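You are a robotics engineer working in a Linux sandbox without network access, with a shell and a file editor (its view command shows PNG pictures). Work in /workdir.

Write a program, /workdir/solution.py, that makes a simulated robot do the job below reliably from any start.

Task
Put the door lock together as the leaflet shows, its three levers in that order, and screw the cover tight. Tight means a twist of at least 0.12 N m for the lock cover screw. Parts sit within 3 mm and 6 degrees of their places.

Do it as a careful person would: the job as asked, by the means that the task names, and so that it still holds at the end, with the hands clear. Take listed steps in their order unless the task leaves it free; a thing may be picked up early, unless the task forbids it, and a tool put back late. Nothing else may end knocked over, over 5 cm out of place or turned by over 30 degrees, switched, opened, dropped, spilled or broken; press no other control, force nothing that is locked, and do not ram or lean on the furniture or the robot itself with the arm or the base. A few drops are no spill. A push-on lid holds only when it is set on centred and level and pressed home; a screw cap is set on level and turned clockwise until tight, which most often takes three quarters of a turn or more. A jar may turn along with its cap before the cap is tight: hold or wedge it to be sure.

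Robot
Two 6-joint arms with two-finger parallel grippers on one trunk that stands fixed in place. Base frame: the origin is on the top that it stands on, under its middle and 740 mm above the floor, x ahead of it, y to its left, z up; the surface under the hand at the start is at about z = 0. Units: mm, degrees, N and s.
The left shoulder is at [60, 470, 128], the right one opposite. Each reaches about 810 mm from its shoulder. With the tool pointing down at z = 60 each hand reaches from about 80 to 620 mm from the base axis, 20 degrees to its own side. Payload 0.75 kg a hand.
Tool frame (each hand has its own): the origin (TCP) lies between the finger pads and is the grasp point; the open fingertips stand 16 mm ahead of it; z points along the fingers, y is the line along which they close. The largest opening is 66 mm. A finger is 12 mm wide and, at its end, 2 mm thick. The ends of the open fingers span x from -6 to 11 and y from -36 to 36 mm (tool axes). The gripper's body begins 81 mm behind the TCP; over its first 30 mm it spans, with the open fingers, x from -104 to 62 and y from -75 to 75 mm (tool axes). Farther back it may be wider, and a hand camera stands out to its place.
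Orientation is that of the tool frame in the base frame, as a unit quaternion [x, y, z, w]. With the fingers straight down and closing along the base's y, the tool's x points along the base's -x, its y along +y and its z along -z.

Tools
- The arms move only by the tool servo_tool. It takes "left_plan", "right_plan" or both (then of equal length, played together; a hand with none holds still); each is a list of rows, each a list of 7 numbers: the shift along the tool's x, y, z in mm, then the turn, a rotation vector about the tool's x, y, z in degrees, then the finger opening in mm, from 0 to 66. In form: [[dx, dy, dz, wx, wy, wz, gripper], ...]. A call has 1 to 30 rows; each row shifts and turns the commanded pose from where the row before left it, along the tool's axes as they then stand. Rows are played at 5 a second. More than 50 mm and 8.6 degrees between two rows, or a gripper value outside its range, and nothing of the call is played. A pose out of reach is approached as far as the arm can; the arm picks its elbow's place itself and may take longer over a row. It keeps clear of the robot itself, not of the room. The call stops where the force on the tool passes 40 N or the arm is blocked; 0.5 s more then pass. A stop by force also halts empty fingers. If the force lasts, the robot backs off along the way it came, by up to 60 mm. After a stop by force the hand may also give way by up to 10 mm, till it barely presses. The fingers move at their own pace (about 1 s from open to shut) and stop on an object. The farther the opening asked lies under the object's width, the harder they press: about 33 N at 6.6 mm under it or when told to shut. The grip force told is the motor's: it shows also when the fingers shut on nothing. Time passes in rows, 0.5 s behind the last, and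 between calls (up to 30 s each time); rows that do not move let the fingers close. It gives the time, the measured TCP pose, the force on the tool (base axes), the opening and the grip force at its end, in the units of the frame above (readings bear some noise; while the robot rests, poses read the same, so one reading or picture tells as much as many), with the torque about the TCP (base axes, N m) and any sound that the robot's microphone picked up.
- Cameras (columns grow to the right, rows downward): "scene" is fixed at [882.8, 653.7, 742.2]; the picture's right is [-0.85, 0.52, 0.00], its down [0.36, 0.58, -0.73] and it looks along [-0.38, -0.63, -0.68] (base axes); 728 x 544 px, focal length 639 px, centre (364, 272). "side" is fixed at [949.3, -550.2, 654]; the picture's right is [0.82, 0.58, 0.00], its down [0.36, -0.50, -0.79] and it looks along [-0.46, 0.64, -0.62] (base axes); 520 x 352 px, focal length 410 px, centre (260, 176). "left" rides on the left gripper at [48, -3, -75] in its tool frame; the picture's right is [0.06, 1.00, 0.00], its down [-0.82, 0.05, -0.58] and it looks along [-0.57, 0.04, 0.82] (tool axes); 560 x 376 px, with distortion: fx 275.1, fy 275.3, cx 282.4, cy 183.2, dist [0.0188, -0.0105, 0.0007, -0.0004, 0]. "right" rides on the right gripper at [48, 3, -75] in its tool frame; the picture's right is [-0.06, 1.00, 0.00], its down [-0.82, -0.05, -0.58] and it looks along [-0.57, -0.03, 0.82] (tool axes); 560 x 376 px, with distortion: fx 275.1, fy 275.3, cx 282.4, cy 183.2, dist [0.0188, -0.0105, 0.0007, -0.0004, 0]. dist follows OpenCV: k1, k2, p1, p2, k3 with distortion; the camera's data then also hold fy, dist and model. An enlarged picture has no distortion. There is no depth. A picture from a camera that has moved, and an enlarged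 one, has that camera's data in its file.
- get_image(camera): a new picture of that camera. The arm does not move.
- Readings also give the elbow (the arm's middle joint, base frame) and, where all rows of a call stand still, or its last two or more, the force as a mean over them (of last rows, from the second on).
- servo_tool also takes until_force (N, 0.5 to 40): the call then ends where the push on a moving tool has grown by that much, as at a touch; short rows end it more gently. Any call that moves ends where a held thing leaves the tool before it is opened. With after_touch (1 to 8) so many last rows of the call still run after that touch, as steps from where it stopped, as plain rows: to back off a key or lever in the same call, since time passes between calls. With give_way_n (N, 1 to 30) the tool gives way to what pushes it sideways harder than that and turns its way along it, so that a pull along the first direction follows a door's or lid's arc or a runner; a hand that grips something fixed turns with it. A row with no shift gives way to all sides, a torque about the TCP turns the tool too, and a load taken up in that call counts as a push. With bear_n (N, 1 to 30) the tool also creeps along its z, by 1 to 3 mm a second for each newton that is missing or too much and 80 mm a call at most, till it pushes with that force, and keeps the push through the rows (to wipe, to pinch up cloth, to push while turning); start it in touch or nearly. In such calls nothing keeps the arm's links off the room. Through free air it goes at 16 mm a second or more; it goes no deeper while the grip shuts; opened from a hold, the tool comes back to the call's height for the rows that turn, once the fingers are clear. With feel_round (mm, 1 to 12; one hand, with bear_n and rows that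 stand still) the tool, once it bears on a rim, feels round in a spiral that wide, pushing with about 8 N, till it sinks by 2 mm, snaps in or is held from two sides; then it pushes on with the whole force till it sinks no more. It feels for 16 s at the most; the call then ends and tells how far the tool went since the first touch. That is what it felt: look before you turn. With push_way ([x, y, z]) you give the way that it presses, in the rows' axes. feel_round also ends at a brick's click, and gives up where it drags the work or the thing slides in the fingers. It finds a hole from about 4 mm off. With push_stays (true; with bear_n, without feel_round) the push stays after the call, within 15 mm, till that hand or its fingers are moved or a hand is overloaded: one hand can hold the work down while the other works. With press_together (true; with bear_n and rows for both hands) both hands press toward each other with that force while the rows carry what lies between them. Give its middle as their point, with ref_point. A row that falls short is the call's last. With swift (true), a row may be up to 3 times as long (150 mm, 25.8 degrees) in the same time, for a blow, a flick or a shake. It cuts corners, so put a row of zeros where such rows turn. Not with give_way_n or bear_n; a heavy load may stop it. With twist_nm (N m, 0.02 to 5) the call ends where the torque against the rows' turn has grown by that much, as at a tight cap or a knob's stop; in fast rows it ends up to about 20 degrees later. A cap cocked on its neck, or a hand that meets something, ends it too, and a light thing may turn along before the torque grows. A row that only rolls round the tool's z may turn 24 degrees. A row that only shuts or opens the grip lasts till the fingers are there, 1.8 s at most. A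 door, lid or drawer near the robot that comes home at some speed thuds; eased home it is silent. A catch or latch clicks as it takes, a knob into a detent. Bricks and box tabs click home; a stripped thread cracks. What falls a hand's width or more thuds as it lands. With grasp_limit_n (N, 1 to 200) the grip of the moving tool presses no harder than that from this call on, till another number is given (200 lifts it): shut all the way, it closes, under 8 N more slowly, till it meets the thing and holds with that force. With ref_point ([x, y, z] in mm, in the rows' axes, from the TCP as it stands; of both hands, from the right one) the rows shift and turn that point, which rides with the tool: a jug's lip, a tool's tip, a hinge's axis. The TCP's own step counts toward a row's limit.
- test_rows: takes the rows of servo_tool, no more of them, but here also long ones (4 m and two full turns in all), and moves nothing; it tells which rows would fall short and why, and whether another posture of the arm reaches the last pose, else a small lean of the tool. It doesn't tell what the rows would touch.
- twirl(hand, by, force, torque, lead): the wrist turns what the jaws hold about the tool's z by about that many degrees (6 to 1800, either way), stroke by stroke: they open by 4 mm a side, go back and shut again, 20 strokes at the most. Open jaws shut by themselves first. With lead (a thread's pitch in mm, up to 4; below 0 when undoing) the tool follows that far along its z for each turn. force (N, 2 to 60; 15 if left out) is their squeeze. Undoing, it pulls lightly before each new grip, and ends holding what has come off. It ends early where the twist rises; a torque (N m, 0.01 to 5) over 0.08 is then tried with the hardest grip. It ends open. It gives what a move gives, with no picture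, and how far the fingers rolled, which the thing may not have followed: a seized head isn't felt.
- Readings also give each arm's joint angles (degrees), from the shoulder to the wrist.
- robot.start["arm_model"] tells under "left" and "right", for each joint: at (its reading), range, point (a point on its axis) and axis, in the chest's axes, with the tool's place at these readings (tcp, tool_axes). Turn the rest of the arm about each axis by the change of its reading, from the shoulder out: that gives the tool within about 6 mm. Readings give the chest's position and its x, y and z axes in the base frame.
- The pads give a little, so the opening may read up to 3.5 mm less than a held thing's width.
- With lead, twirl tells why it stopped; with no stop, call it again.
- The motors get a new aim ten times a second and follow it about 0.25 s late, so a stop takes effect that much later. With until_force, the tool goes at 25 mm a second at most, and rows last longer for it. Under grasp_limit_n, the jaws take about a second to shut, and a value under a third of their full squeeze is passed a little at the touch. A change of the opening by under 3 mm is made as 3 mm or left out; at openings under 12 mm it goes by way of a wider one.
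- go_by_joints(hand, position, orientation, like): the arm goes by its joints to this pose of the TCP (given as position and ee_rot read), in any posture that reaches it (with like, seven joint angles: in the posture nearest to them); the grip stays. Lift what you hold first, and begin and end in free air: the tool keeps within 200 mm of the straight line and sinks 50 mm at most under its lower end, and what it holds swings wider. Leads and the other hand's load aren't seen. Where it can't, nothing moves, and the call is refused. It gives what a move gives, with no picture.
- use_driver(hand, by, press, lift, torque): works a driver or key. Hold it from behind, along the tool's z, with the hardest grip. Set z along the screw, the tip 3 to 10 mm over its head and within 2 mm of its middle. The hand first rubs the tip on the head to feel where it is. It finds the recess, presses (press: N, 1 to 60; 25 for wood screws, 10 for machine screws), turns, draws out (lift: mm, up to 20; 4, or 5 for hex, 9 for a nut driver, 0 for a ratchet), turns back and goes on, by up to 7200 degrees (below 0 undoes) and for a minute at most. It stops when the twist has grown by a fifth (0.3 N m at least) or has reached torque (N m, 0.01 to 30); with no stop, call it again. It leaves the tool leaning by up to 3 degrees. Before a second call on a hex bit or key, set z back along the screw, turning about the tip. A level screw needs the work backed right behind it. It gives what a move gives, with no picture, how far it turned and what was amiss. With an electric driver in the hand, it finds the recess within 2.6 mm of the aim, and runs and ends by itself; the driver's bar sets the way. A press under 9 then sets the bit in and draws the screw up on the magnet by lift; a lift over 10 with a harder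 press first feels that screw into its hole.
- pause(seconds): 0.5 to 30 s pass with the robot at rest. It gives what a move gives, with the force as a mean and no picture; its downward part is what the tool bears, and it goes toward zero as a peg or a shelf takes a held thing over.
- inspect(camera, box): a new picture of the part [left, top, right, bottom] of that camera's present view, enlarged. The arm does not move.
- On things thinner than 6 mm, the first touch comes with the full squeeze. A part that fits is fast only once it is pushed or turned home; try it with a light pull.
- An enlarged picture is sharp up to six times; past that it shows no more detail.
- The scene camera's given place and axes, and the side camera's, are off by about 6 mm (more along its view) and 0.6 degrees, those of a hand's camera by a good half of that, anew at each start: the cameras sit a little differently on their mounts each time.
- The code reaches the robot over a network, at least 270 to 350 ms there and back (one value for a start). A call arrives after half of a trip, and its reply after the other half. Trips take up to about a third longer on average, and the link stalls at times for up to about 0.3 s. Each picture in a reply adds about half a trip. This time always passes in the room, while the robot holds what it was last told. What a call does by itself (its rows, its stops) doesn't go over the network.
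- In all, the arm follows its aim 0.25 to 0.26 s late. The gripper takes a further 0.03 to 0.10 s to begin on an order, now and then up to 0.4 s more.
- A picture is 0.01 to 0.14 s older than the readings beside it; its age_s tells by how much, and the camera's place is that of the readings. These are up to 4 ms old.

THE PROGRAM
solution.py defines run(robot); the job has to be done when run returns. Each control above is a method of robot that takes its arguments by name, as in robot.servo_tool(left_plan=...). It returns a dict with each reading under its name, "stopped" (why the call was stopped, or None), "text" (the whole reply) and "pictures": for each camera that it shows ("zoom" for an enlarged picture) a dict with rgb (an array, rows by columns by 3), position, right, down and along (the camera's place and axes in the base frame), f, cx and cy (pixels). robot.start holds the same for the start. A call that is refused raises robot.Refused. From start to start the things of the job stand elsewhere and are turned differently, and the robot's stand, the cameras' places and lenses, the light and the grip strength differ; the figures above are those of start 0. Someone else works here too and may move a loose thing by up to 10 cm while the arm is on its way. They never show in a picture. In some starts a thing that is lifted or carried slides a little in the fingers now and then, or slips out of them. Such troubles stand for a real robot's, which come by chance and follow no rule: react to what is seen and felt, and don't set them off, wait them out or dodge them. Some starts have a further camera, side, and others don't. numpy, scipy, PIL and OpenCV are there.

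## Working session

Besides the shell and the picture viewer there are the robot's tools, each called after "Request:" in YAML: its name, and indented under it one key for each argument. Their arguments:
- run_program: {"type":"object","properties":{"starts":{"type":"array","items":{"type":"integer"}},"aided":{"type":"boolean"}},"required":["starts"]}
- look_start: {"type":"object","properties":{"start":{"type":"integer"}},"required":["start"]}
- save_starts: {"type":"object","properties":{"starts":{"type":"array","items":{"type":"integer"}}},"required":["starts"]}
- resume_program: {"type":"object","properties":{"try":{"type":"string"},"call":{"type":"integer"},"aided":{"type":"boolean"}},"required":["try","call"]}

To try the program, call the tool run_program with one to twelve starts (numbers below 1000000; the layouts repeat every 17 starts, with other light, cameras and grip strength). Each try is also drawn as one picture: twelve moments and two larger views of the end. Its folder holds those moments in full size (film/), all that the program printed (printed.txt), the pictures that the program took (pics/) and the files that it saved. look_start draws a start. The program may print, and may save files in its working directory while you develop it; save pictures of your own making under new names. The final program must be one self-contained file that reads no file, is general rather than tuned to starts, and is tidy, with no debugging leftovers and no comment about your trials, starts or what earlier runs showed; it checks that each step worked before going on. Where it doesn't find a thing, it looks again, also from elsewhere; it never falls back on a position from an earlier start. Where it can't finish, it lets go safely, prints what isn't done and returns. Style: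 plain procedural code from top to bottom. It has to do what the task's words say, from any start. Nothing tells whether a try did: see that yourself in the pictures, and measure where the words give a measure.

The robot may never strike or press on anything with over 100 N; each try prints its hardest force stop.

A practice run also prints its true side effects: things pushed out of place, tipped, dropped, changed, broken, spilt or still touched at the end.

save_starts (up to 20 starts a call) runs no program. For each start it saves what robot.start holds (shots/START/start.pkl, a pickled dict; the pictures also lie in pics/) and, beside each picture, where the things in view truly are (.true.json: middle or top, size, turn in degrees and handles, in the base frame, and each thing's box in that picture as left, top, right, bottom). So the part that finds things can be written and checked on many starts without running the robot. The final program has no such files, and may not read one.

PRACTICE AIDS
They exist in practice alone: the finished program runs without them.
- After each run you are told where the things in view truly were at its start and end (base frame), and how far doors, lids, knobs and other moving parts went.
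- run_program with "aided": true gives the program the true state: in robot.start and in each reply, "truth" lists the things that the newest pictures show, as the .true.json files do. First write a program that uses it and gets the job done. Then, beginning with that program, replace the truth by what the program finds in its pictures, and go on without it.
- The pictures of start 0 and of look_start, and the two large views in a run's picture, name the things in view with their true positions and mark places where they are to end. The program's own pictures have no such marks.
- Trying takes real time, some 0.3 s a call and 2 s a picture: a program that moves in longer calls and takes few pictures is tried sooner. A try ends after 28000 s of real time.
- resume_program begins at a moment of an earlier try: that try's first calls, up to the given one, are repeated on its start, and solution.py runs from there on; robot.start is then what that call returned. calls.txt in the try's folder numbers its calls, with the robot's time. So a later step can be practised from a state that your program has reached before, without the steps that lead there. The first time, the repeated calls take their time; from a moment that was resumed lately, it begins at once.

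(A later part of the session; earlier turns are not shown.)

```bash
cd /workdir; cat src/10_geometry.py src/20_solids.py src/30_models.py
```

```text
import functools
import itertools

import cv2
import numpy as np
from numpy.linalg import inv, norm
from scipy.spatial import ConvexHull
from scipy.spatial.transform import Rotation

# ---------------------------------------------------------------- frames (mm, degrees)


def frame(R=None, p=(0, 0, 0)):
    T = np.eye(4)
    T[:3, 3] = p
    if R is not None:
        T[:3, :3] = R
    return T


def turn(vector):
    return frame(cv2.Rodrigues(np.radians(np.asarray(vector, float)))[0])


def turn_of(T):
    return Rotation.from_matrix(T[:3, :3]).as_rotvec(degrees=True)


def shift(x, y, z):
    return frame(None, (x, y, z))


def rx(a):
    return turn((a, 0, 0))


def ry(a):
    return turn((0, a, 0))


def rz(a):
    return turn((0, 0, a))


def apply(T, points):
    return np.asarray(points, float) @ T[:3, :3].T + T[:3, 3]


def unit(v):
    v = np.asarray(v, float)
    return v / np.maximum(norm(v, axis=-1, keepdims=True), 1e-12)


def wrap(a):
    return (a + 180) % 360 - 180


def heading(v):
    return np.degrees(np.arctan2(v[1], v[0]))


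def angle(a, b):
    return np.degrees(np.arccos(np.clip(unit(a) @ unit(b), -1, 1)))


def nudged(T, step):
    """T shifted by step[:3] and turned about its own origin by step[3:], both in the outer axes."""
    return frame(turn(step[3:])[:3, :3] @ T[:3, :3], T[:3, 3] + step[:3])


def gap(A, B):
    """The step that nudges A into B."""
    return np.r_[B[:3, 3] - A[:3, 3], turn_of(B[:3, :3] @ A[:3, :3].T)]


def near(A, B, mm, degrees):
    step = gap(A, B)
    return norm(step[:3]) <= mm and norm(step[3:]) <= degrees


def swing(a, b):
    """The least turn that takes direction a into direction b."""
    axis = np.cross(unit(a), unit(b))
    if norm(axis) < 1e-9:
        axis = np.cross(unit(a), (0.6, 0.8, 0.01))
    return turn(unit(axis) * angle(a, b))


def level(T):
    return rz(heading(T[:3, 0])) + shift(*T[:3, 3]) - np.eye(4)


DOWN = ry(180)
UP = np.array([0.0, 0.0, 1.0])

# ---------------------------------------------------------------- shapes as convex solids and their edges


def prism(outline, z0, z1):
    return np.array([(x, y, z) for z in (z0, z1) for x, y in outline], float)


def box(x0, x1, y0, y1, z0, z1):
    return prism([(x0, y0), (x1, y0), (x1, y1), (x0, y1)], z0, z1)


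def circle(x, y, r, n=24):
    return [(x + r * np.cos(a), y + r * np.sin(a)) for a in np.arange(n) * 2 * np.pi / n]


def lathe(x, y, *rings, n=24):
    """A convex round body from (radius, height) pairs."""
    return np.array([(*p, z) for r, z in rings for p in circle(x, y, r, n)])


def rod(x, y, r, z0, z1):
    return lathe(x, y, (r, z0), (r, z1))


def rim(outline, z, facing=1):
    """The outline of a hole or mark on a level face."""
    return np.array([(x, y, z) for x, y in outline], float), UP * facing


def planes_of(points):
    equations = ConvexHull(points).equations
    return equations[np.unique(equations.round(4), axis=0, return_index=True)[1]]


def depth_in(solids, points):
    """How deep each point lies in the union of the solids; below zero outside."""
    return np.max([-(points @ s[:, :3].T + s[:, 3]).max(-1) for s in solids], axis=0)


def shape(bodies, rims=(), spacing=1.5):
    """Solids, and samples along every edge that can show in a picture."""
    corners = np.vstack(list(bodies) + [points for points, _ in rims])
    lines, base = [], 0
    for body in bodies:
        hull = ConvexHull(body)
        for i, neighbours in enumerate(hull.neighbors):
            for k, j in enumerate(neighbours):
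                a, b = hull.equations[i, :3], hull.equations[j, :3]
                if i < j and a @ b < 0.9998:
                    lines.append((*(np.delete(hull.simplices[i], k) + base), a, b, True))
        base += len(body)
    for points, facing in rims:
        lines += [(base + i, base + (i + 1) % len(points), facing, facing, False) for i in range(len(points))]
        base += len(points)
    samples = []
    for i, j, a, b, solid in lines:
        n = max(1, round(norm(corners[j] - corners[i]) / spacing))
        samples += [(i, j, (k + 0.5) / n, a, b, solid) for k in range(n)]
    i, j, part, a, b, solid = (np.array(column) for column in zip(*samples))
    along = corners[j] - corners[i]
    points = corners[i] + along * part[:, None]
    weight = norm(along, axis=1) / np.maximum(1, np.round(norm(along, axis=1) / spacing))
    solids = [planes_of(body) for body in bodies]
    around = np.radians(np.arange(16) * 22.5 + 11)[:, None, None]
    probes = points + 0.1 * (np.cos(around) * a + np.sin(around) * np.cross(unit(along), a))
    filled = (depth_in(solids, probes) > 0).sum(0)
    smooth = solid & ((a * b).sum(1) > 0.85)
    keep = ~solid | (smooth & (filled <= 8)) | (~smooth & (filled != 8) & (filled < 15))
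    edges = dict(points=points, along=unit(along), a=a, b=b, smooth=smooth, weight=weight, i=i, j=j, part=part)
    balls = [(body.mean(0), norm(body - body.mean(0), axis=1).max()) for body in bodies]
    return dict({key: value[keep] for key, value in edges.items()}, solids=solids, balls=balls, corners=corners,
                bodies=bodies, boxes=[(body.min(0), body.max(0)) for body in bodies])


def apart(one, one_pose, two, two_pose, far=30.0):
    """The gap between two placed models, below zero where they overlap, and no more than far."""
    relative = inv(one_pose) @ two_pose
    for model, other, T in ((one, two, relative), (two, one, inv(relative))):
        points = apply(T, other["points"])
        low, high = model["corners"].min(0), model["corners"].max(0)
        points = points[((points > low - max(far, 0)) & (points < high + max(far, 0))).all(1)]
        for planes, (low, high) in zip(model["solids"], model["boxes"]) if len(points) else ():
            close = points[((points > low - max(far, 0)) & (points < high + max(far, 0))).all(1)]
            if len(close):
                far = min(far, (close @ planes[:, :3].T + planes[:, 3]).max(1).min())
    return far


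def hidden(model, points, eye, grown=-0.06):
    """Which points the model hides from the eye; all in the model's frame."""
    rays = eye - points
    lengths = np.maximum((rays * rays).sum(1), 1e-9)
    out = np.zeros(len(points), bool)
    for planes, (middle, radius) in zip(model["solids"], model["balls"]):
        t = np.clip(((middle - points) * rays).sum(1) / lengths, 0, 1)
        close = np.flatnonzero(~out & (norm(points + t[:, None] * rays - middle, axis=1) < radius + max(grown, 0)))
        if len(close):
            rate = rays[close] @ planes[:, :3].T
            rate[np.abs(rate) < 1e-9] = 1e-9
            t = (grown - points[close] @ planes[:, :3].T - planes[:, 3]) / rate
            out[close] = np.where(rate < 0, t, 0).max(1).clip(0) < np.where(rate > 0, t, 1).min(1).clip(None, 1)
    return out

# ---------------------------------------------------------------- the things of the job

FLOOR, WALL = 28.0, 43.6
SCREW_HOLES = [(-32, 2), (54, -12)]
PINS = [(-52, 2), (20, -26)]


def mirrored(half):
    return half + [(x, -y) for x, y in half[::-1]]


def oblong(x0, x1, y0, y1):
    return [(x0, y0), (x1, y0), (x1, y1), (x0, y1)]


def case_shape():
    bodies = [box(-95, 95, -70, 70, 3.9, 23.5), box(-73, 73, -47, 47, 23.5, FLOOR), rod(2, 2, 10.5, FLOOR, 32.6),
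              lathe(5.5, 15.5, (1.55, FLOOR), (1.55, 36.3), (0.95, 37.8)), box(52.1, 56.1, 20, 34, FLOOR, 40.3)]
    bodies += [box(*plan, FLOOR, WALL) for plan in ((-73, 73, -47, -44), (-73, 73, 44, 47), (70, 73, -47, 47),
                                                    (-73, -70, 35.9, 47), (-73, -70, -14.2, 18.2), (-73, -70, -47, -37.9))]
    bodies += [box(8, 15.2, y, y + 3, FLOOR, 32.5) for y in (19.5, 31.5)]
    bodies += [box(30, 46, y, y + 2, FLOOR, 33.5) for y in (19.3, 32.9)]
    bodies += [rod(x, y, 5.7, FLOOR, 43.8) for x, y in SCREW_HOLES]
    bodies += [lathe(x, y, (2.45, FLOOR), (2.45, 47.6), (1.3, 50)) for x, y in PINS]
    return shape(bodies, [rim(circle(x, y, 2.1), 43.8) for x, y in SCREW_HOLES] + [rim(circle(2, 2, 7.3), 32.6)])


def latch_shape():
    head = np.array([(x, y, z) for y in (-8, 8) for x, z in ((-54, 0), (-26, 0), (-26, 12.2), (-42.8, 12.2), (-54, 2.1))])
    return shape([head, box(-27, 49, -4.05, 4.05, 0, 9.3), box(48, 54, -18, 5, 0, 9)], spacing=1)


def bolt_shape():
    return shape([box(-58, -30.5, -10.9, 10.9, 0, 12.5), box(-31.5, 58, -11.05, 11.05, 0, 3),
                  lathe(4.1, 0, (1.8, 1), (1.8, 12.8), (0.95, 15))], [rim(oblong(30, 49, -2.9, 2.9), 3)], spacing=1)


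def lever_shape(gate):
    nose = [(25 + 8.1 * np.cos(a), 8.1 * np.sin(a)) for a in np.radians([90, 60, 30, 1])]
    outline = mirrored([(-33, 6.4), (-31.9, 9), (-29.3, 10.1), (5.1, 10.1)] + nose)
    sides = [[(-20.15, 4.35 * s), (-13.85, 4.35 * s), (-13.85, gate + 2 * s), (-4.15, gate + 2 * s), (-4.15, 4.35 * s),
              (2.15, 4.35 * s)][::s] for s in (1, -1)]
    marks = [rim(mark, z, facing) for mark in (sides[0] + sides[1], circle(25, 0, 2.85)) for z, facing in ((3, 1), (0, -1))]
    return shape([prism(outline, 0, 3)], marks, spacing=1)


def follower_shape():
    arms = mirrored([(16, 1.5), (15.2, 2.1), (6, 4.2), (-6, 4.2), (-15.2, 2.1), (-16, 1.5)])
    square = oblong(-3.85, 3.85, -3.85, 3.85)
    return shape([rod(0, 0, 8.05, 5.1, 15.2), rod(0, 0, 7.05, 0, 6), prism(arms, 5.4, 10.25)],
                 [rim(square, 15.2), rim(square, 0, -1)], spacing=0.7)


def spring_shape(length=27.5, turns=8, radius=4.25, wire=0.65):
    """A cylinder as an obstacle, and the outline of the coiled wire as edges."""
    model = shape([apply(ry(90), rod(0, 0, 5, -14, 14))])
    part = np.linspace(-0.5, 0.5, int(turns * 24))
    phase = 2 * np.pi * turns * part
    out = np.column_stack([0 * phase, np.cos(phase), np.sin(phase)])
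    line = out * radius + np.outer(part, (length, 0, 0))
    along = unit(np.gradient(line, axis=0))
    around = [np.concatenate([np.cos(a) * out + np.sin(a) * np.cross(along, out) for a in np.radians(np.arange(12) * 30 + k)])
              for k in (0, -15, 15)]
    count = len(around[0])
    return dict(model, points=np.tile(line, (12, 1)) + wire * around[0], along=np.tile(along, (12, 1)), a=around[1],
                b=around[2], smooth=np.ones(count, bool), weight=np.full(count, 1.1), balls=[])


def cover_shape():
    outline = [(x * a, y * b) for x, y in ((73, 44.1), (72.1, 46.2), (70.1, 47.1)) for a in (1, -1) for b in (1, -1)]
    holes = [rim(circle(x, y, 2.83), 2.4) for x, y in SCREW_HOLES + PINS]
    return shape([prism(outline, 0, 2.4), rod(2, 2, 11.1, 1, 14)], holes + [rim(circle(2, 2, 5.95), 14)])


def screw_shape():
    return shape([lathe(0, 0, (4.5, 9.9), (4.5, 13), (3.5, 14)), lathe(0, 0, (1.5, 0), (2.4, 1.15), (2.4, 10.4))],
                 spacing=0.5)


def oval(r):
    around = np.array(circle(0, 0, 1, 28))
    return np.sign(around) * np.abs(around) ** 0.75 * (r, 0.935 * r)


def driver_shape():
    grip = [(13.3, 54.7), (16.6, 64.6), (17.2, 76), (17.2, 88), (15.7, 91), (12, 93.3), (6, 94.6), (1, 95)]
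    bodies = [np.array([(x, y, z) for r, z in rings for x, y in oval(r)])
              for rings in (grip, [(12.8, 43.7), (14.1, 45.2), (13.3, 54.7)])]
    return shape(bodies + [lathe(0, 0, (0.6, 0), (3, 5), (3, 45))], [rim(oval(17.3), 87.5)], spacing=1)


def parts_board_shape():
    bodies = [box(-105, 105, -135, 135, 0, 9), rod(55, -30, 12, 1, 13.5)]
    bodies += [box(x - 4, x + 4, 33.3, 46.7, 1, 17) for x in (-45, 45)]
    bodies += [box(45, 65, y, y + 7, 1, 11) for y in (-107, -90)]
    return shape(bodies, [rim(circle(55, -30, 7.5), 13.5)], spacing=2)


def tool_board_shape():
    bodies = [box(-105, 105, -135, 135, 0, 9), box(-85, 5, 60, 90, 1, 25), box(35, 85, 50, 100, 1, 45)]
    bodies += [box(x - 4, x + 4, -95, -25, 1, 17) for x in (-50, 50)]
    return shape(bodies, [rim(circle(x, 75, 2.8), 25) for x in (-65, -15)], spacing=2)


def leaflet_shape():
    return shape([np.array([(x, y, z) for x in (-210, 210) for y, z in ((-96, 0), (96, 0), (38, 265))], float)], spacing=4)


@functools.cache
def fingers(width):
    """Both fingers in the frame between their tips."""
    w = width / 2
    finger = np.array([(x, w + y, 0) for x in (-5, 5) for y in (0, 1.62)]
                      + [(x, w + y, -46) for x in (-21.5, 14) for y in (4.62, 22.6)])
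    model = shape([finger, finger * (1, -1, 1)], spacing=0.6)
    low = model["points"][:, 2] > -41
    model.update({key: model[key][low] for key in ("points", "along", "a", "b", "smooth", "weight")})
    return model


@functools.cache
def gripper(width):
    """The fingers, their roots and the body behind them."""
    w = width / 2
    root = np.array([(x, w + y, -46) for x in (-21.5, 14) for y in (4.62, 22.6)]
                    + [(x, w + y, -97) for x in (-42, 26) for y in (4, 42)])
    return shape(fingers(width)["bodies"] + [root, root * (1, -1, 1), box(-108, 59, -75, 75, -160, -97)], spacing=2.5)


FURNITURE = ["case", "parts board", "tool board", "leaflet"]
LEVERS = ["brass lever", "blued lever", "copper lever"]
SCREWS = ["first screw", "second screw"]
MODELS = {"case": case_shape(), "latch": latch_shape(), "follower": follower_shape(), "spring": spring_shape(),
          "dead bolt": bolt_shape(), "cover": cover_shape(), "driver": driver_shape(), "leaflet": leaflet_shape(),
          "parts board": parts_board_shape(), "tool board": tool_board_shape(),
          **dict(zip(LEVERS, map(lever_shape, (0, 2.2, -2.2)))), **dict.fromkeys(SCREWS, screw_shape())}
```

```bash
cd /workdir; cat src/40_fit.py src/45_search.py src/50_belief.py
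```

```text
# ---------------------------------------------------------------- fitting shapes to pictures


def view_of(picture):
    """A picture without distortion, with its camera's pose."""
    axes = np.column_stack([picture["right"], picture["down"], picture["along"]])
    pose = frame(Rotation.from_matrix(axes).as_matrix(), picture["position"])
    rgb = picture["rgb"]
    tone = np.log(cv2.GaussianBlur(rgb.astype(np.float32), (0, 0), 0.7) + 22)
    mix = np.array([[0.33, 0.34, 0.33], [1.0, -1.0, 0.0], [0.5, 0.5, -1.0]], np.float32)
    return dict(rgb=rgb, tone=cv2.transform(tone, mix), pose=pose, told=pose, f=picture["f"],
                centre=np.array([picture["cx"], picture["cy"]]) - 0.5, size=np.array(rgb.shape[1::-1]), blinds=[])


def project(view, points):
    local = (np.asarray(points, float) - view["pose"][:3, 3]) @ view["pose"][:3, :3]
    return view["centre"] + view["f"] * local[..., :2] / np.maximum(local[..., 2:], 1)


def rays_of(view, pixels):
    flat = (np.asarray(pixels, float) - view["centre"]) / view["f"]
    return np.concatenate([flat, np.ones_like(flat[..., :1])], -1) @ view["pose"][:3, :3].T


def on_plane(view, pixels, z):
    rays, eye = rays_of(view, pixels), view["pose"][:3, 3]
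    return eye + rays * ((z - eye[2]) / np.minimum(rays[..., 2:], -1e-3))


def inside(view, pixels, margin=3):
    return ((pixels > margin) & (pixels < view["size"] - 1 - margin)).all(-1)


def sample(image, pixels):
    grid = pixels.reshape(len(pixels), -1, 2).astype(np.float32)
    out = cv2.remap(image, grid[..., 0], grid[..., 1], cv2.INTER_LINEAR, borderMode=cv2.BORDER_REPLICATE)
    return out.reshape(pixels.shape[:-1] + image.shape[2:])


def facing(model, eye):
    """The samples on a sharp edge that faces the eye, or on a round body's outline."""
    rays = eye - model["points"]
    a, b = (rays * model["a"]).sum(1) > 0, (rays * model["b"]).sum(1) > 0
    return np.flatnonzero(np.where(model["smooth"], a != b, a | b))


def showing(model, T, view, others=()):
    """The model's edge samples that the view sees, past its fingers and the other (model, pose) pairs."""
    eye = view["pose"][:3, 3]
    local_eye = apply(inv(T), eye)
    seen = facing(model, local_eye)
    seen = seen[inside(view, project(view, apply(T, model["points"][seen])))]
    seen = seen[~hidden(model, model["points"][seen], local_eye)]
    blinds = [(other, view["pose"] @ pose, 0.5) for other, pose in view["blinds"]]
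    for other, pose, grown in blinds + [(other, pose, -0.1) for other, pose in others]:
        back = inv(pose)
        seen = seen[~hidden(other, apply(back @ T, model["points"][seen]), apply(back, eye), grown)]
    return seen


def edge_geometry(model, T, view, seen):
    """Pixels and normals of the samples, and how a nudge of T moves them along their normals."""
    points = apply(T, model["points"][seen])
    pixels = project(view, points)
    run = project(view, points + 0.1 * model["along"][seen] @ T[:3, :3].T) - pixels
    normals = unit(run[:, ::-1] * (1, -1))
    R = view["pose"][:3, :3]
    depth = np.maximum((points - view["pose"][:3, 3]) @ R[:, 2], 1)
    slope = np.column_stack([normals * view["f"], -((pixels - view["centre"]) * normals).sum(1)]) / depth[:, None] @ R.T
    jacobian = np.hstack([slope, np.radians(np.cross(points - T[:3, 3], slope))])
    return pixels, normals, jacobian, model["weight"][seen] * norm(run, axis=1) * 10


def edge_profiles(view, pixels, normals, reach):
    """Edge strength along each normal, at whole pixel steps from -reach to reach."""
    steps = np.arange(-reach - 1, reach + 2)[None, :, None]
    line = pixels[:, None] + steps * normals[:, None]
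    side = (normals[:, ::-1] * (1, -1))[:, None]
    rows = [sample(view["tone"], line + k * side) for k in (-1.5, 0, 1.5)]
    mean = sum(rows) / 3
    across = norm(mean[:, 2:] - mean[:, :-2], axis=2)
    return np.maximum(across - 0.5 * norm(rows[2] - rows[0], axis=2)[:, 1:-1], 0)


def edge_offsets(view, pixels, normals, spread):
    """How far along its normal each sample's edge lies, and how clear that edge is (0 to 1)."""
    reach = int(2.2 * spread + 2)
    strength = edge_profiles(view, pixels, normals, reach)
    low, mid, high = strength[:, :-2], strength[:, 1:-1], strength[:, 2:]
    offsets = np.arange(1 - reach, reach) + 0.5 * (high - low) / np.maximum(2 * mid - low - high, 1e-6)
    clear = np.where((mid >= low) & (mid > high), mid ** 2 / (mid ** 2 + 0.09 ** 2), 0)
    best = np.argmax(clear * np.sqrt(mid) * np.exp(-0.5 * np.minimum(offsets / spread, 9) ** 2), axis=1)
    rows = np.arange(len(pixels))
    return offsets[rows, best].clip(-reach, reach), clear[rows, best]


def support(model, T, view, others=(), slack=1.3):
    """The share of the visible edges that the picture confirms, and their length in pixels."""
    seen = showing(model, T, view, others)
    if len(seen) < 4:
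        return 0.0, 0.0
    pixels, normals, _, length = edge_geometry(model, T, view, seen)
    offsets, clear = edge_offsets(view, pixels, normals, slack)
    return float(length @ (clear * np.exp(-0.5 * (offsets / slack) ** 2)) / length.sum()), float(length.sum())


def stiffness(mm, degrees):
    return np.diag(1 / np.r_[np.ones(3) * mm, np.ones(3) * degrees] ** 2)


def fit(model, T, view, prior, spread, others=(), anchor=None):
    """Draw the model onto the view's edges. spread is the first search width in mm; prior ties T to anchor.

    Returns the pose and the information that the picture holds about it."""
    anchor = T if anchor is None else anchor
    scale = view["f"] / norm(view["pose"][:3, 3] - T[:3, 3])
    widths = [max(spread * scale, 1.0)]
    while widths[-1] > 1.0:
        widths.append(max(widths[-1] / 1.6, 1.0))
    checked = None
    for width in widths + [1.0]:
        if checked is None or not near(T, checked, 1.0, 2.0):
            checked, visible = T, showing(model, T, view, others)
        seen = visible[::1 + int(len(visible) * width / 2500)]
        if len(seen) < 4:
            return T, np.zeros((6, 6))
        pixels, normals, jacobian, length = edge_geometry(model, T, view, seen)
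        offsets, clear = edge_offsets(view, pixels, normals, width)
        jacobian, offsets, weight = jacobian / width, offsets / width, clear * np.minimum(length / 6, 1)
        step, pull = np.zeros(6), gap(T, anchor)
        for soft in (1.5, 1.0, 0.7, 0.6):
            robust = weight / (1 + ((offsets - jacobian @ step) / soft) ** 2) ** 2
            info = jacobian.T @ (jacobian * robust[:, None])
            step = np.linalg.solve(info + prior, jacobian.T @ (offsets * robust) + prior @ pull)
        T = nudged(T, step)
    edge_error = 0.3 + 0.05 * scale
    return T, info / (1 + robust.sum() / 10) / edge_error ** 2


# ---------------------------------------------------------------- searching a level plane


def flatten(view, middle, reach, grain):
    """The picture laid onto the level plane through middle, with maps of its edges in eight directions."""
    n = int(reach / grain)
    steps = np.arange(-n, n + 1) * grain
    x, y = np.meshgrid(middle[0] + steps, middle[1] + steps)
    pixels = project(view, np.stack([x, y, np.full_like(x, middle[2])], -1))
    blur = 0.4 * grain * view["f"] / norm(view["pose"][:3, 3] - middle)
    tone = sample(cv2.GaussianBlur(view["tone"], (0, 0), max(blur, 0.3)), pixels)
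    valid = inside(view, pixels) & (sample(open_sight(view), pixels) > 0.99)
    valid = cv2.erode(valid.astype(np.uint8), np.ones((3, 3))) > 0
    gx, gy = (cv2.Sobel(tone, cv2.CV_32F, k, 1 - k, scale=0.25) for k in (1, 0))
    xx, xy, yy = ((a * b).sum(2) for a, b in ((gx, gx), (gx, gy), (gy, gy)))
    power, way = np.hypot(xx - yy, 2 * xy), np.arctan2(2 * xy, xx - yy)
    clear = power / (power + 0.13 ** 2) * valid
    maps = np.array([cv2.GaussianBlur(cv2.dilate(clear * np.cos(way - k * np.pi / 4).clip(0) ** 2, np.ones((2, 2))),
                                      (0, 0), 0.7) for k in range(8)], np.float32)
    maps -= 0.6 * np.array([cv2.blur(m, (9, 9)) for m in maps])
    maps[:, ~valid] = 0.12
    return dict(view=view, middle=np.asarray(middle, float), n=n, grain=grain, maps=maps, tone=tone, valid=valid)


def open_sight(view):
    """1 where the picture is not covered by the camera's own fingers."""
    if "open" not in view:
        view["open"] = np.ones(view["rgb"].shape[:2], np.float32)
        for model, pose in view["blinds"]:
            for body in model["bodies"]:
                outline = cv2.convexHull(project(view, apply(view["pose"] @ pose, body)).round().astype(np.int32))
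                cv2.fillConvexPoly(view["open"], outline, 0)
        view["open"] = cv2.erode(view["open"], np.ones((7, 7)))
    return view["open"]


def cells_of(flat, points):
    eye = flat["view"]["pose"][:3, 3]
    cast = eye + (points - eye) * ((flat["middle"][2] - eye[2]) / (points[:, 2:] - eye[2]))
    return (cast[:, :2] - flat["middle"][:2]) / flat["grain"] + flat["n"]


def sweep(flat, model, poses, reach, paint=None, keep=4):
    """Slide the model over the plane in each of the poses; the best distinct (score, pose) pairs.

    paint is (points of the model, map of how well each cell's colour suits them)."""
    r = int(reach / flat["grain"])
    pad = r + flat["n"]
    maps = np.pad(flat["maps"], ((0, 0), (pad, pad), (pad, pad)), constant_values=0.12)
    colour = np.pad(paint[1].astype(np.float32), pad) if paint else None
    eye, found = flat["view"]["pose"][:3, 3], []
    for T in poses:
        local_eye = apply(inv(T), eye)
        seen = facing(model, local_eye)
        total = np.cumsum(model["weight"][seen])
        seen = seen[np.unique(np.searchsorted(total, (np.arange(260) + 0.5) / 260 * total[-1]))]
        seen = seen[~hidden(model, model["points"][seen], local_eye)]
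        cells = cells_of(flat, apply(T, model["points"][seen]))
        run = cells_of(flat, apply(T, model["points"][seen] + 0.1 * model["along"][seen])) - cells
        bins = np.round(np.arctan2(run[:, 0], -run[:, 1]) / (np.pi / 8)).astype(int) % 8
        score = np.zeros((2 * r + 1, 2 * r + 1), np.float32)
        for k, (i, j) in zip(bins, (cells + 0.5).round().astype(int).clip(0, 2 * flat["n"]) + pad - r):
            score += maps[k, j:j + 2 * r + 1, i:i + 2 * r + 1]
        score /= max(len(seen), 1)
        if paint:
            for i, j in cells_of(flat, apply(T, paint[0])).round().astype(int).clip(0, 2 * flat["n"]) + pad - r:
                score += colour[j:j + 2 * r + 1, i:i + 2 * r + 1] / len(paint[0])
        for _ in range(min(keep, 3)):
            _, best, _, (i, j) = cv2.minMaxLoc(score)
            found.append((best, shift((i - r) * flat["grain"], (j - r) * flat["grain"], 0) @ T))
            cv2.circle(score, (i, j), 5, -9, -1)
    return distinct(found, keep, 3 * flat["grain"], 14)


def distinct(found, keep, mm, degrees):
    out = []
    for item in sorted(found, key=lambda item: -item[0]):
        if not any(near(item[1], other[1], mm, degrees) for other in out):
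            out.append(item)
            if len(out) == keep:
                break
    return out

# ---------------------------------------------------------------- the arms' geometry

HANDS = ("left", "right")
TIP = shift(3.5, 0, 16)
LIMITS = np.array([[-170, -100, 5, -170, -100, -172], [170, 66, 174, 170, 122, 172]])
UPPER, FORE, WRIST = (60, 0, 300), 300, 199.7

now = {}          # the robot, its last reading and the covariance of all that is believed
state = {}        # believed poses of things and cameras, and the arms' joint errors
slots = {}        # where each entry of state sits in the covariance
carrier = {}      # the hand or thing that a thing rides on; its pose is then in that frame
shoulder, joints, slack, opening = {}, {}, {}, {}


def links(hand, q):
    """Frames of the elbow, the wrist and the point between the fingertips."""
    elbow = shoulder[hand] @ rz(q[0]) @ ry(q[1]) @ shift(*UPPER) @ ry(q[2])
    wrist = elbow @ shift(0, 0, FORE) @ rz(q[3]) @ ry(q[4])
    return elbow, wrist, wrist @ shift(0, 0, WRIST) @ rz(q[5]) @ TIP


def solve(hand, T):
    """The joint angles, elbow up, that put the fingertips at T; None beyond reach."""
    T = inv(shoulder[hand]) @ T @ inv(TIP)
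    wrist = T[:3, 3] - WRIST * T[:3, 2]
    upper, span = norm(UPPER), norm(wrist)
    if not 60 < span < upper + FORE:
        return None
    crook = np.degrees(np.arctan2(UPPER[0], UPPER[2]))
    pitch = np.degrees(np.arctan2(norm(wrist[:2]), wrist[2]) - np.arccos((upper ** 2 + span ** 2 - FORE ** 2) / (2 * upper * span)))
    bend = 180 - np.degrees(np.arccos((upper ** 2 + FORE ** 2 - span ** 2) / (2 * upper * FORE)))
    M = (rz(heading(wrist)) @ ry(pitch + bend))[:3, :3].T @ T[:3, :3]
    return np.array([heading(wrist), pitch - crook, bend + crook, heading(M[:2, 2]), angle(M[:, 2], UP),
                     heading((-M[2, 0], M[2, 1]))])


def sag(q):
    """How far each joint's command lies from where gravity lets it rest."""
    upper, fore = np.sin(np.radians(q[1] + 11)), np.sin(np.radians(q[1] + q[2]))
    tool = np.sin(np.radians(q[1] + q[2] + q[4] * np.cos(np.radians(q[3]))))
    return np.array([0, -1.45 * upper - 0.45 * fore - 0.4 * tool, -0.55 * fore - 0.4 * tool, 0, -0.4 * tool, 0])


def joint_errors(hand, q, s=state):
    steady, flex, passing = s[hand].reshape(3, 6)
    return steady + flex * sag(q) + passing


def tip(hand, s=state):
    return links(hand, joints[hand] + joint_errors(hand, joints[hand], s))[2]


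def readings_for(hand, T):
    """What the joints have to read for the fingertips to be truly at T."""
    q = solve(hand, T)
    return None if q is None else q - joint_errors(hand, q - joint_errors(hand, q))

# ---------------------------------------------------------------- one Kalman filter over arms, cameras and things


def place(name, s=state):
    """The pose of a hand, camera or thing in the base frame."""
    if name is None:
        return np.eye(4)
    return tip(name, s) if name in HANDS else place(carrier.get(name), s) @ s[name]


def chain(name):
    return [] if name is None else [name] + chain(carrier.get(name))


def believe(name, value, spread, on=None):
    """Start afresh on one entry; spread is a list of standard deviations or a covariance."""
    spread = np.asarray(spread, float)
    if name not in slots:
        slots[name] = len(now["cov"]) + np.arange(len(spread))
        now["cov"] = np.pad(now["cov"], (0, len(spread)))
    now["cov"][slots[name]] = now["cov"][:, slots[name]] = 0
    state[name], carrier[name] = value, on
    loosen(name, spread)


def loosen(name, spread):
    spread = np.asarray(spread, float)
    now["cov"][np.ix_(slots[name], slots[name])] += spread if spread.ndim == 2 else np.diag(spread ** 2)


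def forget(name):
    state.pop(name, None)
    carrier.pop(name, None)


def stepped(value, step):
    return nudged(value, step) if value.ndim == 2 else value + step


def slopes(function, names, s=state):
    """How the pose function(s) moves with every believed number."""
    H, base = np.zeros((6, len(now["cov"]))), function(s)
    for name in set(names):
        for column, step in zip(slots[name], 0.01 * np.eye(len(slots[name]))):
            H[:, column] = gap(base, function({**s, name: stepped(s[name], step)})) * 100
    return H


def spread_of(name, within=None):
    """The covariance of a pose relative to another frame, in the base axes."""
    outer = place(within)
    H = slopes(lambda s: outer @ inv(place(within, s)) @ place(name, s), chain(name) + chain(within))
    return H @ now["cov"] @ H.T


def hand_over(name, to):
    """Let a thing ride on another frame from now on."""
    def relative(s):
        return inv(place(to, s)) @ place(name, s)
    H = slopes(relative, chain(name) + chain(to))
    rows = H @ now["cov"]
    now["cov"][slots[name]], now["cov"][:, slots[name]] = rows, rows.T
    now["cov"][np.ix_(slots[name], slots[name])] = rows @ H.T
    state[name], carrier[name] = relative(state), to


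def learn(function, names, measured, info):
    """Take in that the pose function(state) was measured, with this information matrix."""
    cov, start = now["cov"], dict(state)
    change = np.zeros(len(cov))
    for _ in range(3):
        H = slopes(function, names)
        gain = cov @ H.T @ np.linalg.solve(np.eye(6) + info @ H @ cov @ H.T, info)
        last, change = change, gain @ (gap(function(state), measured) + H @ change)
        state.update({name: stepped(value, change[slots[name]]) for name, value in start.items()})
        if np.abs(change - last).max() < 1:
            break
    cov = cov - gain @ H @ cov
    now["cov"] = (cov + cov.T) / 2
```

```bash
cd /workdir; cat src/60_arm.py src/70_look.py src/75_paths.py
```

```text
# ---------------------------------------------------------------- moving the arms

FRICTION = np.array([0.2, 0.62, 0.3, 0.2, 0.16, 0.25])
PASSING = np.array([0.1, 0.12, 0.12, 0.2, 0.2, 0.2])
MOUNTS = {"left": (47.9, -2.78, -75.1, -28.03, -26.46, 83.61), "right": (47.95, 2.76, -75.2, -26.84, -28.51, 90.22)}


class Trouble(Exception):
    """A step did not go as it should."""


def read_tip(reading, hand):
    return frame(Rotation.from_quat(reading[hand + "_ee_rot"]).as_matrix(), reading[hand + "_position"]) @ TIP


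def take_reading(reading):
    now["reading"] = reading
    for hand in HANDS:
        q = solve(hand, read_tip(reading, hand))
        if q is None:
            q = np.delete(reading[hand + "_joint angles"], 2) * ((-1, 1, 1, -1, 1, -1) if hand == "left" else 1)
        kept = np.exp(-max(norm(q - joints.get(hand, q)) - 0.2, 0) / 60)
        passing = slots[hand][12:]
        now["cov"][passing] *= kept
        now["cov"][:, passing] *= kept
        now["cov"][passing, passing] += (1 - kept ** 2) * PASSING ** 2
        state[hand] = state[hand] * np.repeat([1, 1, kept], 6)
        joints[hand] = q
    return reading


def wake(robot):
    for table in (now, state, slots, carrier, joints):
        table.clear()
    now.update(robot=robot, cov=np.zeros((0, 0)))
    chest = frame(Rotation.from_matrix(np.transpose(robot.start["chest axes"])).as_matrix(), robot.start["chest position"])
    for hand, side in zip(HANDS, (1, -1)):
        shoulder[hand] = shift(*chest[:3, 3].round()) @ rz(round(heading(chest[:3, 0]))) @ shift(60, 470 * side, 0)
        slack[hand], opening[hand] = np.zeros(6), 66
        believe(hand, np.zeros(18), np.r_[1, 1, 1, 3, 3, 3, np.full(6, 0.6), PASSING])
    take_reading(robot.start)
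    for camera, picture in robot.start["pictures"].items():
        pose = view_of(picture)["pose"]
        if camera in HANDS:
            mount = inv(TIP) @ nudged(np.eye(4), np.array(MOUNTS[camera]))
            believe(camera + " camera", mount, (4, 3, 4, 0.35, 0.35, 0.35), on=camera)
        else:
            believe(camera + " camera", pose, (7, 7, 7, 0.6, 0.6, 0.6))


def row(A, B, width):
    step = inv(A @ inv(TIP)) @ B @ inv(TIP)
    return [*map(float, step[:3, 3]), *map(float, turn_of(step)), float(width)]


def between(A, B, mm, degrees):
    """Poses in even steps from A, which is left out, to B."""
    step = gap(A, B)
    n = int(max(1, np.ceil(norm(step[:3]) / mm), np.ceil(norm(step[3:]) / degrees)))
    return [nudged(A, step * k / n) for k in range(1, n + 1)]


def play(hand, path, width=None, rest=1, pressing=False, **options):
    """Lead the joint readings along the path, making up for sag and for the friction of joints that turn round."""
    opening[hand] = opening[hand] if width is None else width
    anchor, lead = joints[hand], slack[hand]
    command = anchor + sag(anchor) + lead
    poses = [links(hand, command)[2]]
    for q in path:
        going = np.abs(q - anchor) > 0.03
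        lead = np.where(going, np.sign(q - anchor) * FRICTION, lead)
        anchor = np.where(going, q, anchor)
        command = q + sag(q) + lead
        poses += between(poses[-1], links(hand, command)[2], 44, 8.3)
    rows = [row(A, B, opening[hand]) for A, B in zip(poses, poses[1:] + poses[-1:] * rest)]
    for first in range(0, len(rows), 30):
        reading = take_reading(now["robot"].servo_tool(**{hand + "_plan": rows[first:first + 30]}, **options))
        if reading["stopped"]:
            break
    lead = command - joints[hand] - sag(joints[hand])
    slack[hand] = np.zeros(6) if reading["stopped"] else lead if pressing else lead.clip(-FRICTION, FRICTION)
    return reading


def glide(hand, T, mm=25, **options):
    """Go straight to T, this many mm a row."""
    path = [readings_for(hand, pose) for pose in between(tip(hand), T, mm, max(mm / 4, 3))]
    if any(q is None for q in path):
        raise Trouble("the %s hand cannot reach that far" % hand)
    return play(hand, path, **options)


def joint_path(hand, start, end):
    for n in itertools.count(max(1, int(np.abs(end - start).max() / 8))):
        path = np.linspace(start, end, n + 1)
        poses = [links(hand, q)[2] for q in path]
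        if all(near(A, B, 34, 7.6) for A, B in zip(poses, poses[1:])):
            return list(path[1:])


def settle(hand, T, mm=0.4, degrees=0.6, tries=5):
    for _ in range(tries):
        if near(tip(hand), T, mm, degrees):
            return True
        glide(hand, T, 10)
    return near(tip(hand), T, mm, degrees)


def set_fingers(hand, width, rest=2, **options):
    reading = play(hand, [], width, rest, **options)
    return reading[hand + "_gripper_width"]
# ---------------------------------------------------------------- looking


def width_of(hand):
    return round(max(now["reading"][hand + "_gripper_width"], 0) * 2) / 2


def lens(camera):
    """The camera's whole view, as believed, without a picture."""
    picture = now["robot"].start["pictures"][camera]
    return dict(pose=place(camera + " camera"), f=picture["f"], centre=np.array([picture["cx"], picture["cy"]]),
                size=np.array(picture["rgb"].shape[1::-1]))


def zoom(camera, points, margin=0.0):
    """An enlarged picture that holds these points and margin mm around them."""
    whole, points = lens(camera), np.reshape(points, (-1, 3))
    pixels = project(whole, points).clip(0, whole["size"])
    border = margin * whole["f"] / norm(points.mean(0) - whole["pose"][:3, 3])
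    half = np.clip(((np.ptp(pixels, axis=0) + 2 * border) / whole["size"]).max(), 1 / 6, 1) * whole["size"] / 2
    middle = np.clip((pixels.min(0) + pixels.max(0)) / 2, half, whole["size"] - half)
    corners = [int(v) for v in np.r_[middle - half, middle + half].round()]
    view = view_of(now["robot"].inspect(camera=camera, box=corners)["pictures"]["zoom"])
    view["camera"] = camera
    return refresh(view)


def refresh(view):
    """Bring the view's pose, and the hands that may cover it, up to what is now believed."""
    view["pose"] = place(view["camera"] + " camera")
    view["blinds"] = [(gripper(width_of(hand)), inv(view["pose"]) @ tip(hand)) for hand in HANDS if hand != view["camera"]]
    if view["camera"] in HANDS:
        view["blinds"] = [(gripper_in_view(width_of(view["camera"])), inv(state[view["camera"] + " camera"]))]
    return view


@functools.cache
def gripper_in_view(width):
    return dict(gripper(width), **{key: gripper(width)[key][:4] for key in ("bodies", "solids", "balls")})


def corners_of(name, T=None):
    return apply(place(name) if T is None else T, MODELS[name]["corners"])


def radius_of(name):
    return norm(MODELS[name]["corners"], axis=1).max()


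def things():
    return [name for name in MODELS if name in state]


def neighbours(name, T=None):
    """The other things close enough to hide some of this one."""
    T = place(name) if T is None else T
    poses = {other: place(other) for other in things() if other not in (name, "leaflet")}
    return [(MODELS[other], pose) for other, pose in poses.items()
            if norm(pose[:2, 3] - T[:2, 3]) < radius_of(name) + radius_of(other) + 30]


def accept(name, view, T, info):
    """Enter the pose at which a view shows a thing; one that is far from the belief has been moved."""
    camera, eye = view["camera"] + " camera", view["pose"]
    step = gap(place(name), T)
    surprise = step @ np.linalg.solve(np.eye(6) + info @ spread_of(name, camera), info @ step)
    if surprise > 30:
        back = np.kron(np.eye(2), place(carrier[name])[:3, :3].T)
        loosen(name, slide_of(name, back @ step))
    learn(lambda s: eye @ inv(place(camera, s)) @ place(name, s), chain(name) + chain(camera), T, info)
    refresh(view)
    return surprise


def slide_of(name, step):
    """The covariance of an unforeseen shift by about this step; furniture stays level."""
    level_only = (1, 1, 0, 0, 0, 1) if name in FURNITURE else np.ones(6)
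    return (np.repeat([norm(step[:3]) + 0.3, norm(step[3:]) + 0.3], 3) * level_only)


def match(name, view, T, cov, others):
    """The best fit of a thing whose pose is known to this covariance: support, edge length, pose and information."""
    model, radius = MODELS[name], radius_of(name)
    prior = inv(4 * cov + inv(stiffness(0.5, 0.5)))
    sight = unit(T[:3, 3] - view["pose"][:3, 3])
    across, turning = np.trace(cov[:3, :3]) - sight @ cov[:3, :3] @ sight, np.sqrt(np.trace(cov[3:, 3:]))
    doubt = 2.5 * np.hypot(np.sqrt(max(across, 0)), np.radians(turning) * radius / 2)
    grain = float(np.clip(radius / 50, 0.35, 1.5))
    starts = [(T, float(np.clip(doubt / 2, grain / 2, 2 * grain)))]
    if doubt > 3 * grain:
        middle, stride = apply(T, model["points"].mean(0)), np.degrees(2.5 * grain / radius)
        count = int(min(2.5 * np.sqrt(cov[5, 5]), 24) / stride + 0.5)
        reach = min(doubt, 45)
        poses = [nudged(T, np.r_[0, 0, 0, 0, 0, k * stride]) for k in range(-count, count + 1)]
        flat = flatten(view, middle, 1.3 * radius + reach, grain)
        starts += [(pose, 2 * grain) for _, pose in sweep(flat, model, poses, reach, keep=3)]
    fits = [fit(model, pose, view, prior, spread, others, T) for pose, spread in starts]
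    return max(((*support(model, pose, view, others), pose, info) for pose, info in fits), key=lambda item: item[0])


def observe(name, view, least=0.5):
    """Bring a thing's pose up to date from a view. Tells whether the view shows it there."""
    cov = spread_of(name, view["camera"] + " camera")
    share, length, T, info = match(name, view, place(name), cov, neighbours(name))
    if share < least or length < 120:
        return False
    accept(name, view, T, info)
    return True


def calibrate_fingers(hand):
    """Find where the hand's camera sits relative to its fingertips."""
    camera = hand + " camera"
    for width in (66, 30):
        set_fingers(hand, width, 5)
        model = fingers(width_of(hand))
        view = zoom(hand, apply(tip(hand), [(0, y, -8) for y in (-width / 2, width / 2)]), 19)
        view.update(pose=state[camera], blinds=[])
        grid = itertools.product((-8, -4, 0, 4, 8), (-4, 0, 4), (-4, 4)) if width == 66 else [(0, 0, 0)]
        fits = [fit(model, shift(*start), view, stiffness(6, 0.5), 2 if width == 66 else 0.7, anchor=np.eye(4))
                for start in grid]
        T, info = max(fits, key=lambda item: support(model, item[0], view, slack=2)[0])
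        if support(model, T, view)[0] > 0.4:
            learn(lambda s: view["pose"] @ inv(s[camera]), [camera], T, info)
    set_fingers(hand, 66)


# ---------------------------------------------------------------- keeping clear


def load_of(hand):
    return next((name for name in things() if carrier[name] == hand), None)


def surroundings(*left_out):
    """The placed models of everything that does not ride on a hand."""
    return [(MODELS[name], place(name), radius_of(name)) for name in things()
            if not set(chain(name)) & {*HANDS, *left_out}]


def room(model, T, scene, far=30.0):
    """The gap between a placed model and the bench or anything in the scene."""
    corners = apply(T, model["corners"])
    low, high = corners.min(0), corners.max(0)
    far = min(far, low[2])
    for other, pose, radius in scene:
        if (pose[:3, 3] + radius + max(far, 0) > low).all() and (pose[:3, 3] - radius - max(far, 0) < high).all():
            far = apart(model, T, other, pose, far)
    return far


def arm_room(hand, q):
    """The gap between the arm's links and the leaflet, the one thing tall enough to meet them."""
    if "leaflet" not in state:
        return 100.0
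    elbow, wrist, fingertips = links(hand, q)
    knots = [shoulder[hand][:3, 3], elbow[:3, 3], wrist[:3, 3], apply(fingertips, (0, 0, -150))]
    points = apply(inv(place("leaflet")), np.vstack([np.linspace(a, b, 16) for a, b in zip(knots, knots[1:])]))
    edges = MODELS["leaflet"]["points"][::2]
    return np.sqrt(((points[:, None] - edges) ** 2).sum(2).min()) - 40


def strain(hand, T):
    """0 for a pose that the arm holds with ease, rising to 1 at the limits of its reach and joints."""
    q = readings_for(hand, T)
    if q is None:
        return np.inf
    margin = np.minimum(q - LIMITS[0], LIMITS[1] - q).min()
    return max(0.0, (58 - q[2]) / 32, 1 - margin / 12, (32 - q[4]) / 18)


def raised(q, degrees):
    return q + np.array([0, -1, 0.2, 0, 0.8, 0]) * degrees


def travel(hand, T, width=None):
    """Go to T by the joints, as high above the things as it takes."""
    goal = readings_for(hand, T)
    if goal is None:
        raise Trouble("the %s hand cannot reach that far" % hand)
    scene, load = surroundings(), load_of(hand)
    model = gripper(round(max(width or opening[hand], width_of(hand))))

    def free(q):
        pose = links(hand, q + joint_errors(hand, q))[2]
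        least = room(model, pose, scene)
        return room(MODELS[load], pose @ state[load], scene, least) if load else least

    needed, best = min(free(joints[hand]) - 1, free(goal) - 1, 20), None
    for lift in (0, 4, 8, 14, 22, 32):
        knots = [joints[hand], raised(joints[hand], lift), raised(goal, lift), goal] if lift else [joints[hand], goal]
        path = [q for a, b in zip(knots, knots[1:]) for q in joint_path(hand, a, b)]
        least = min(map(free, path))
        if best is None or least > best[0]:
            best = least, path
        if least >= needed:
            break
    if play(hand, best[1], width)["stopped"]:
        raise Trouble("the %s arm was stopped on its way" % hand)


def park(hand):
    travel(hand, shift(330, 560 * np.sign(shoulder[hand][1, 3]), 200) @ DOWN)


def facing_pose(hand, point, lean, roll):
    """The hand at the point, leaning outward from its shoulder and rolled about its own axis."""
    return shift(*point) @ rz(heading(point - shoulder[hand][:3, 3])) @ ry(-lean) @ rz(roll) @ DOWN


def lookout(hand, point, distance, roll=0.0):
    """A free pose from which the hand's camera sees the point past the open fingers, from about that far."""
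    scene, choices = surroundings(), []
    for farther, lean, rolled in itertools.product((0, 30, 70, 120), range(0, 50, 8), (0, -40, 40, 180)):
        T = facing_pose(hand, point, lean, roll + rolled) @ shift(-0.14 * (distance + farther) + 22, 0, 90 - distance - farther)
        cost = strain(hand, T)
        if cost < 0.8:
            choices.append((cost + lean / 40 + farther / 40 + abs(rolled) / 60, T))
    for _, T in sorted(choices, key=lambda item: item[0]):
        if room(gripper(66), T, scene) >= 24 and arm_room(hand, readings_for(hand, T)) > 5:
            return T
    raise Trouble("the %s hand finds no place to look from" % hand)
```

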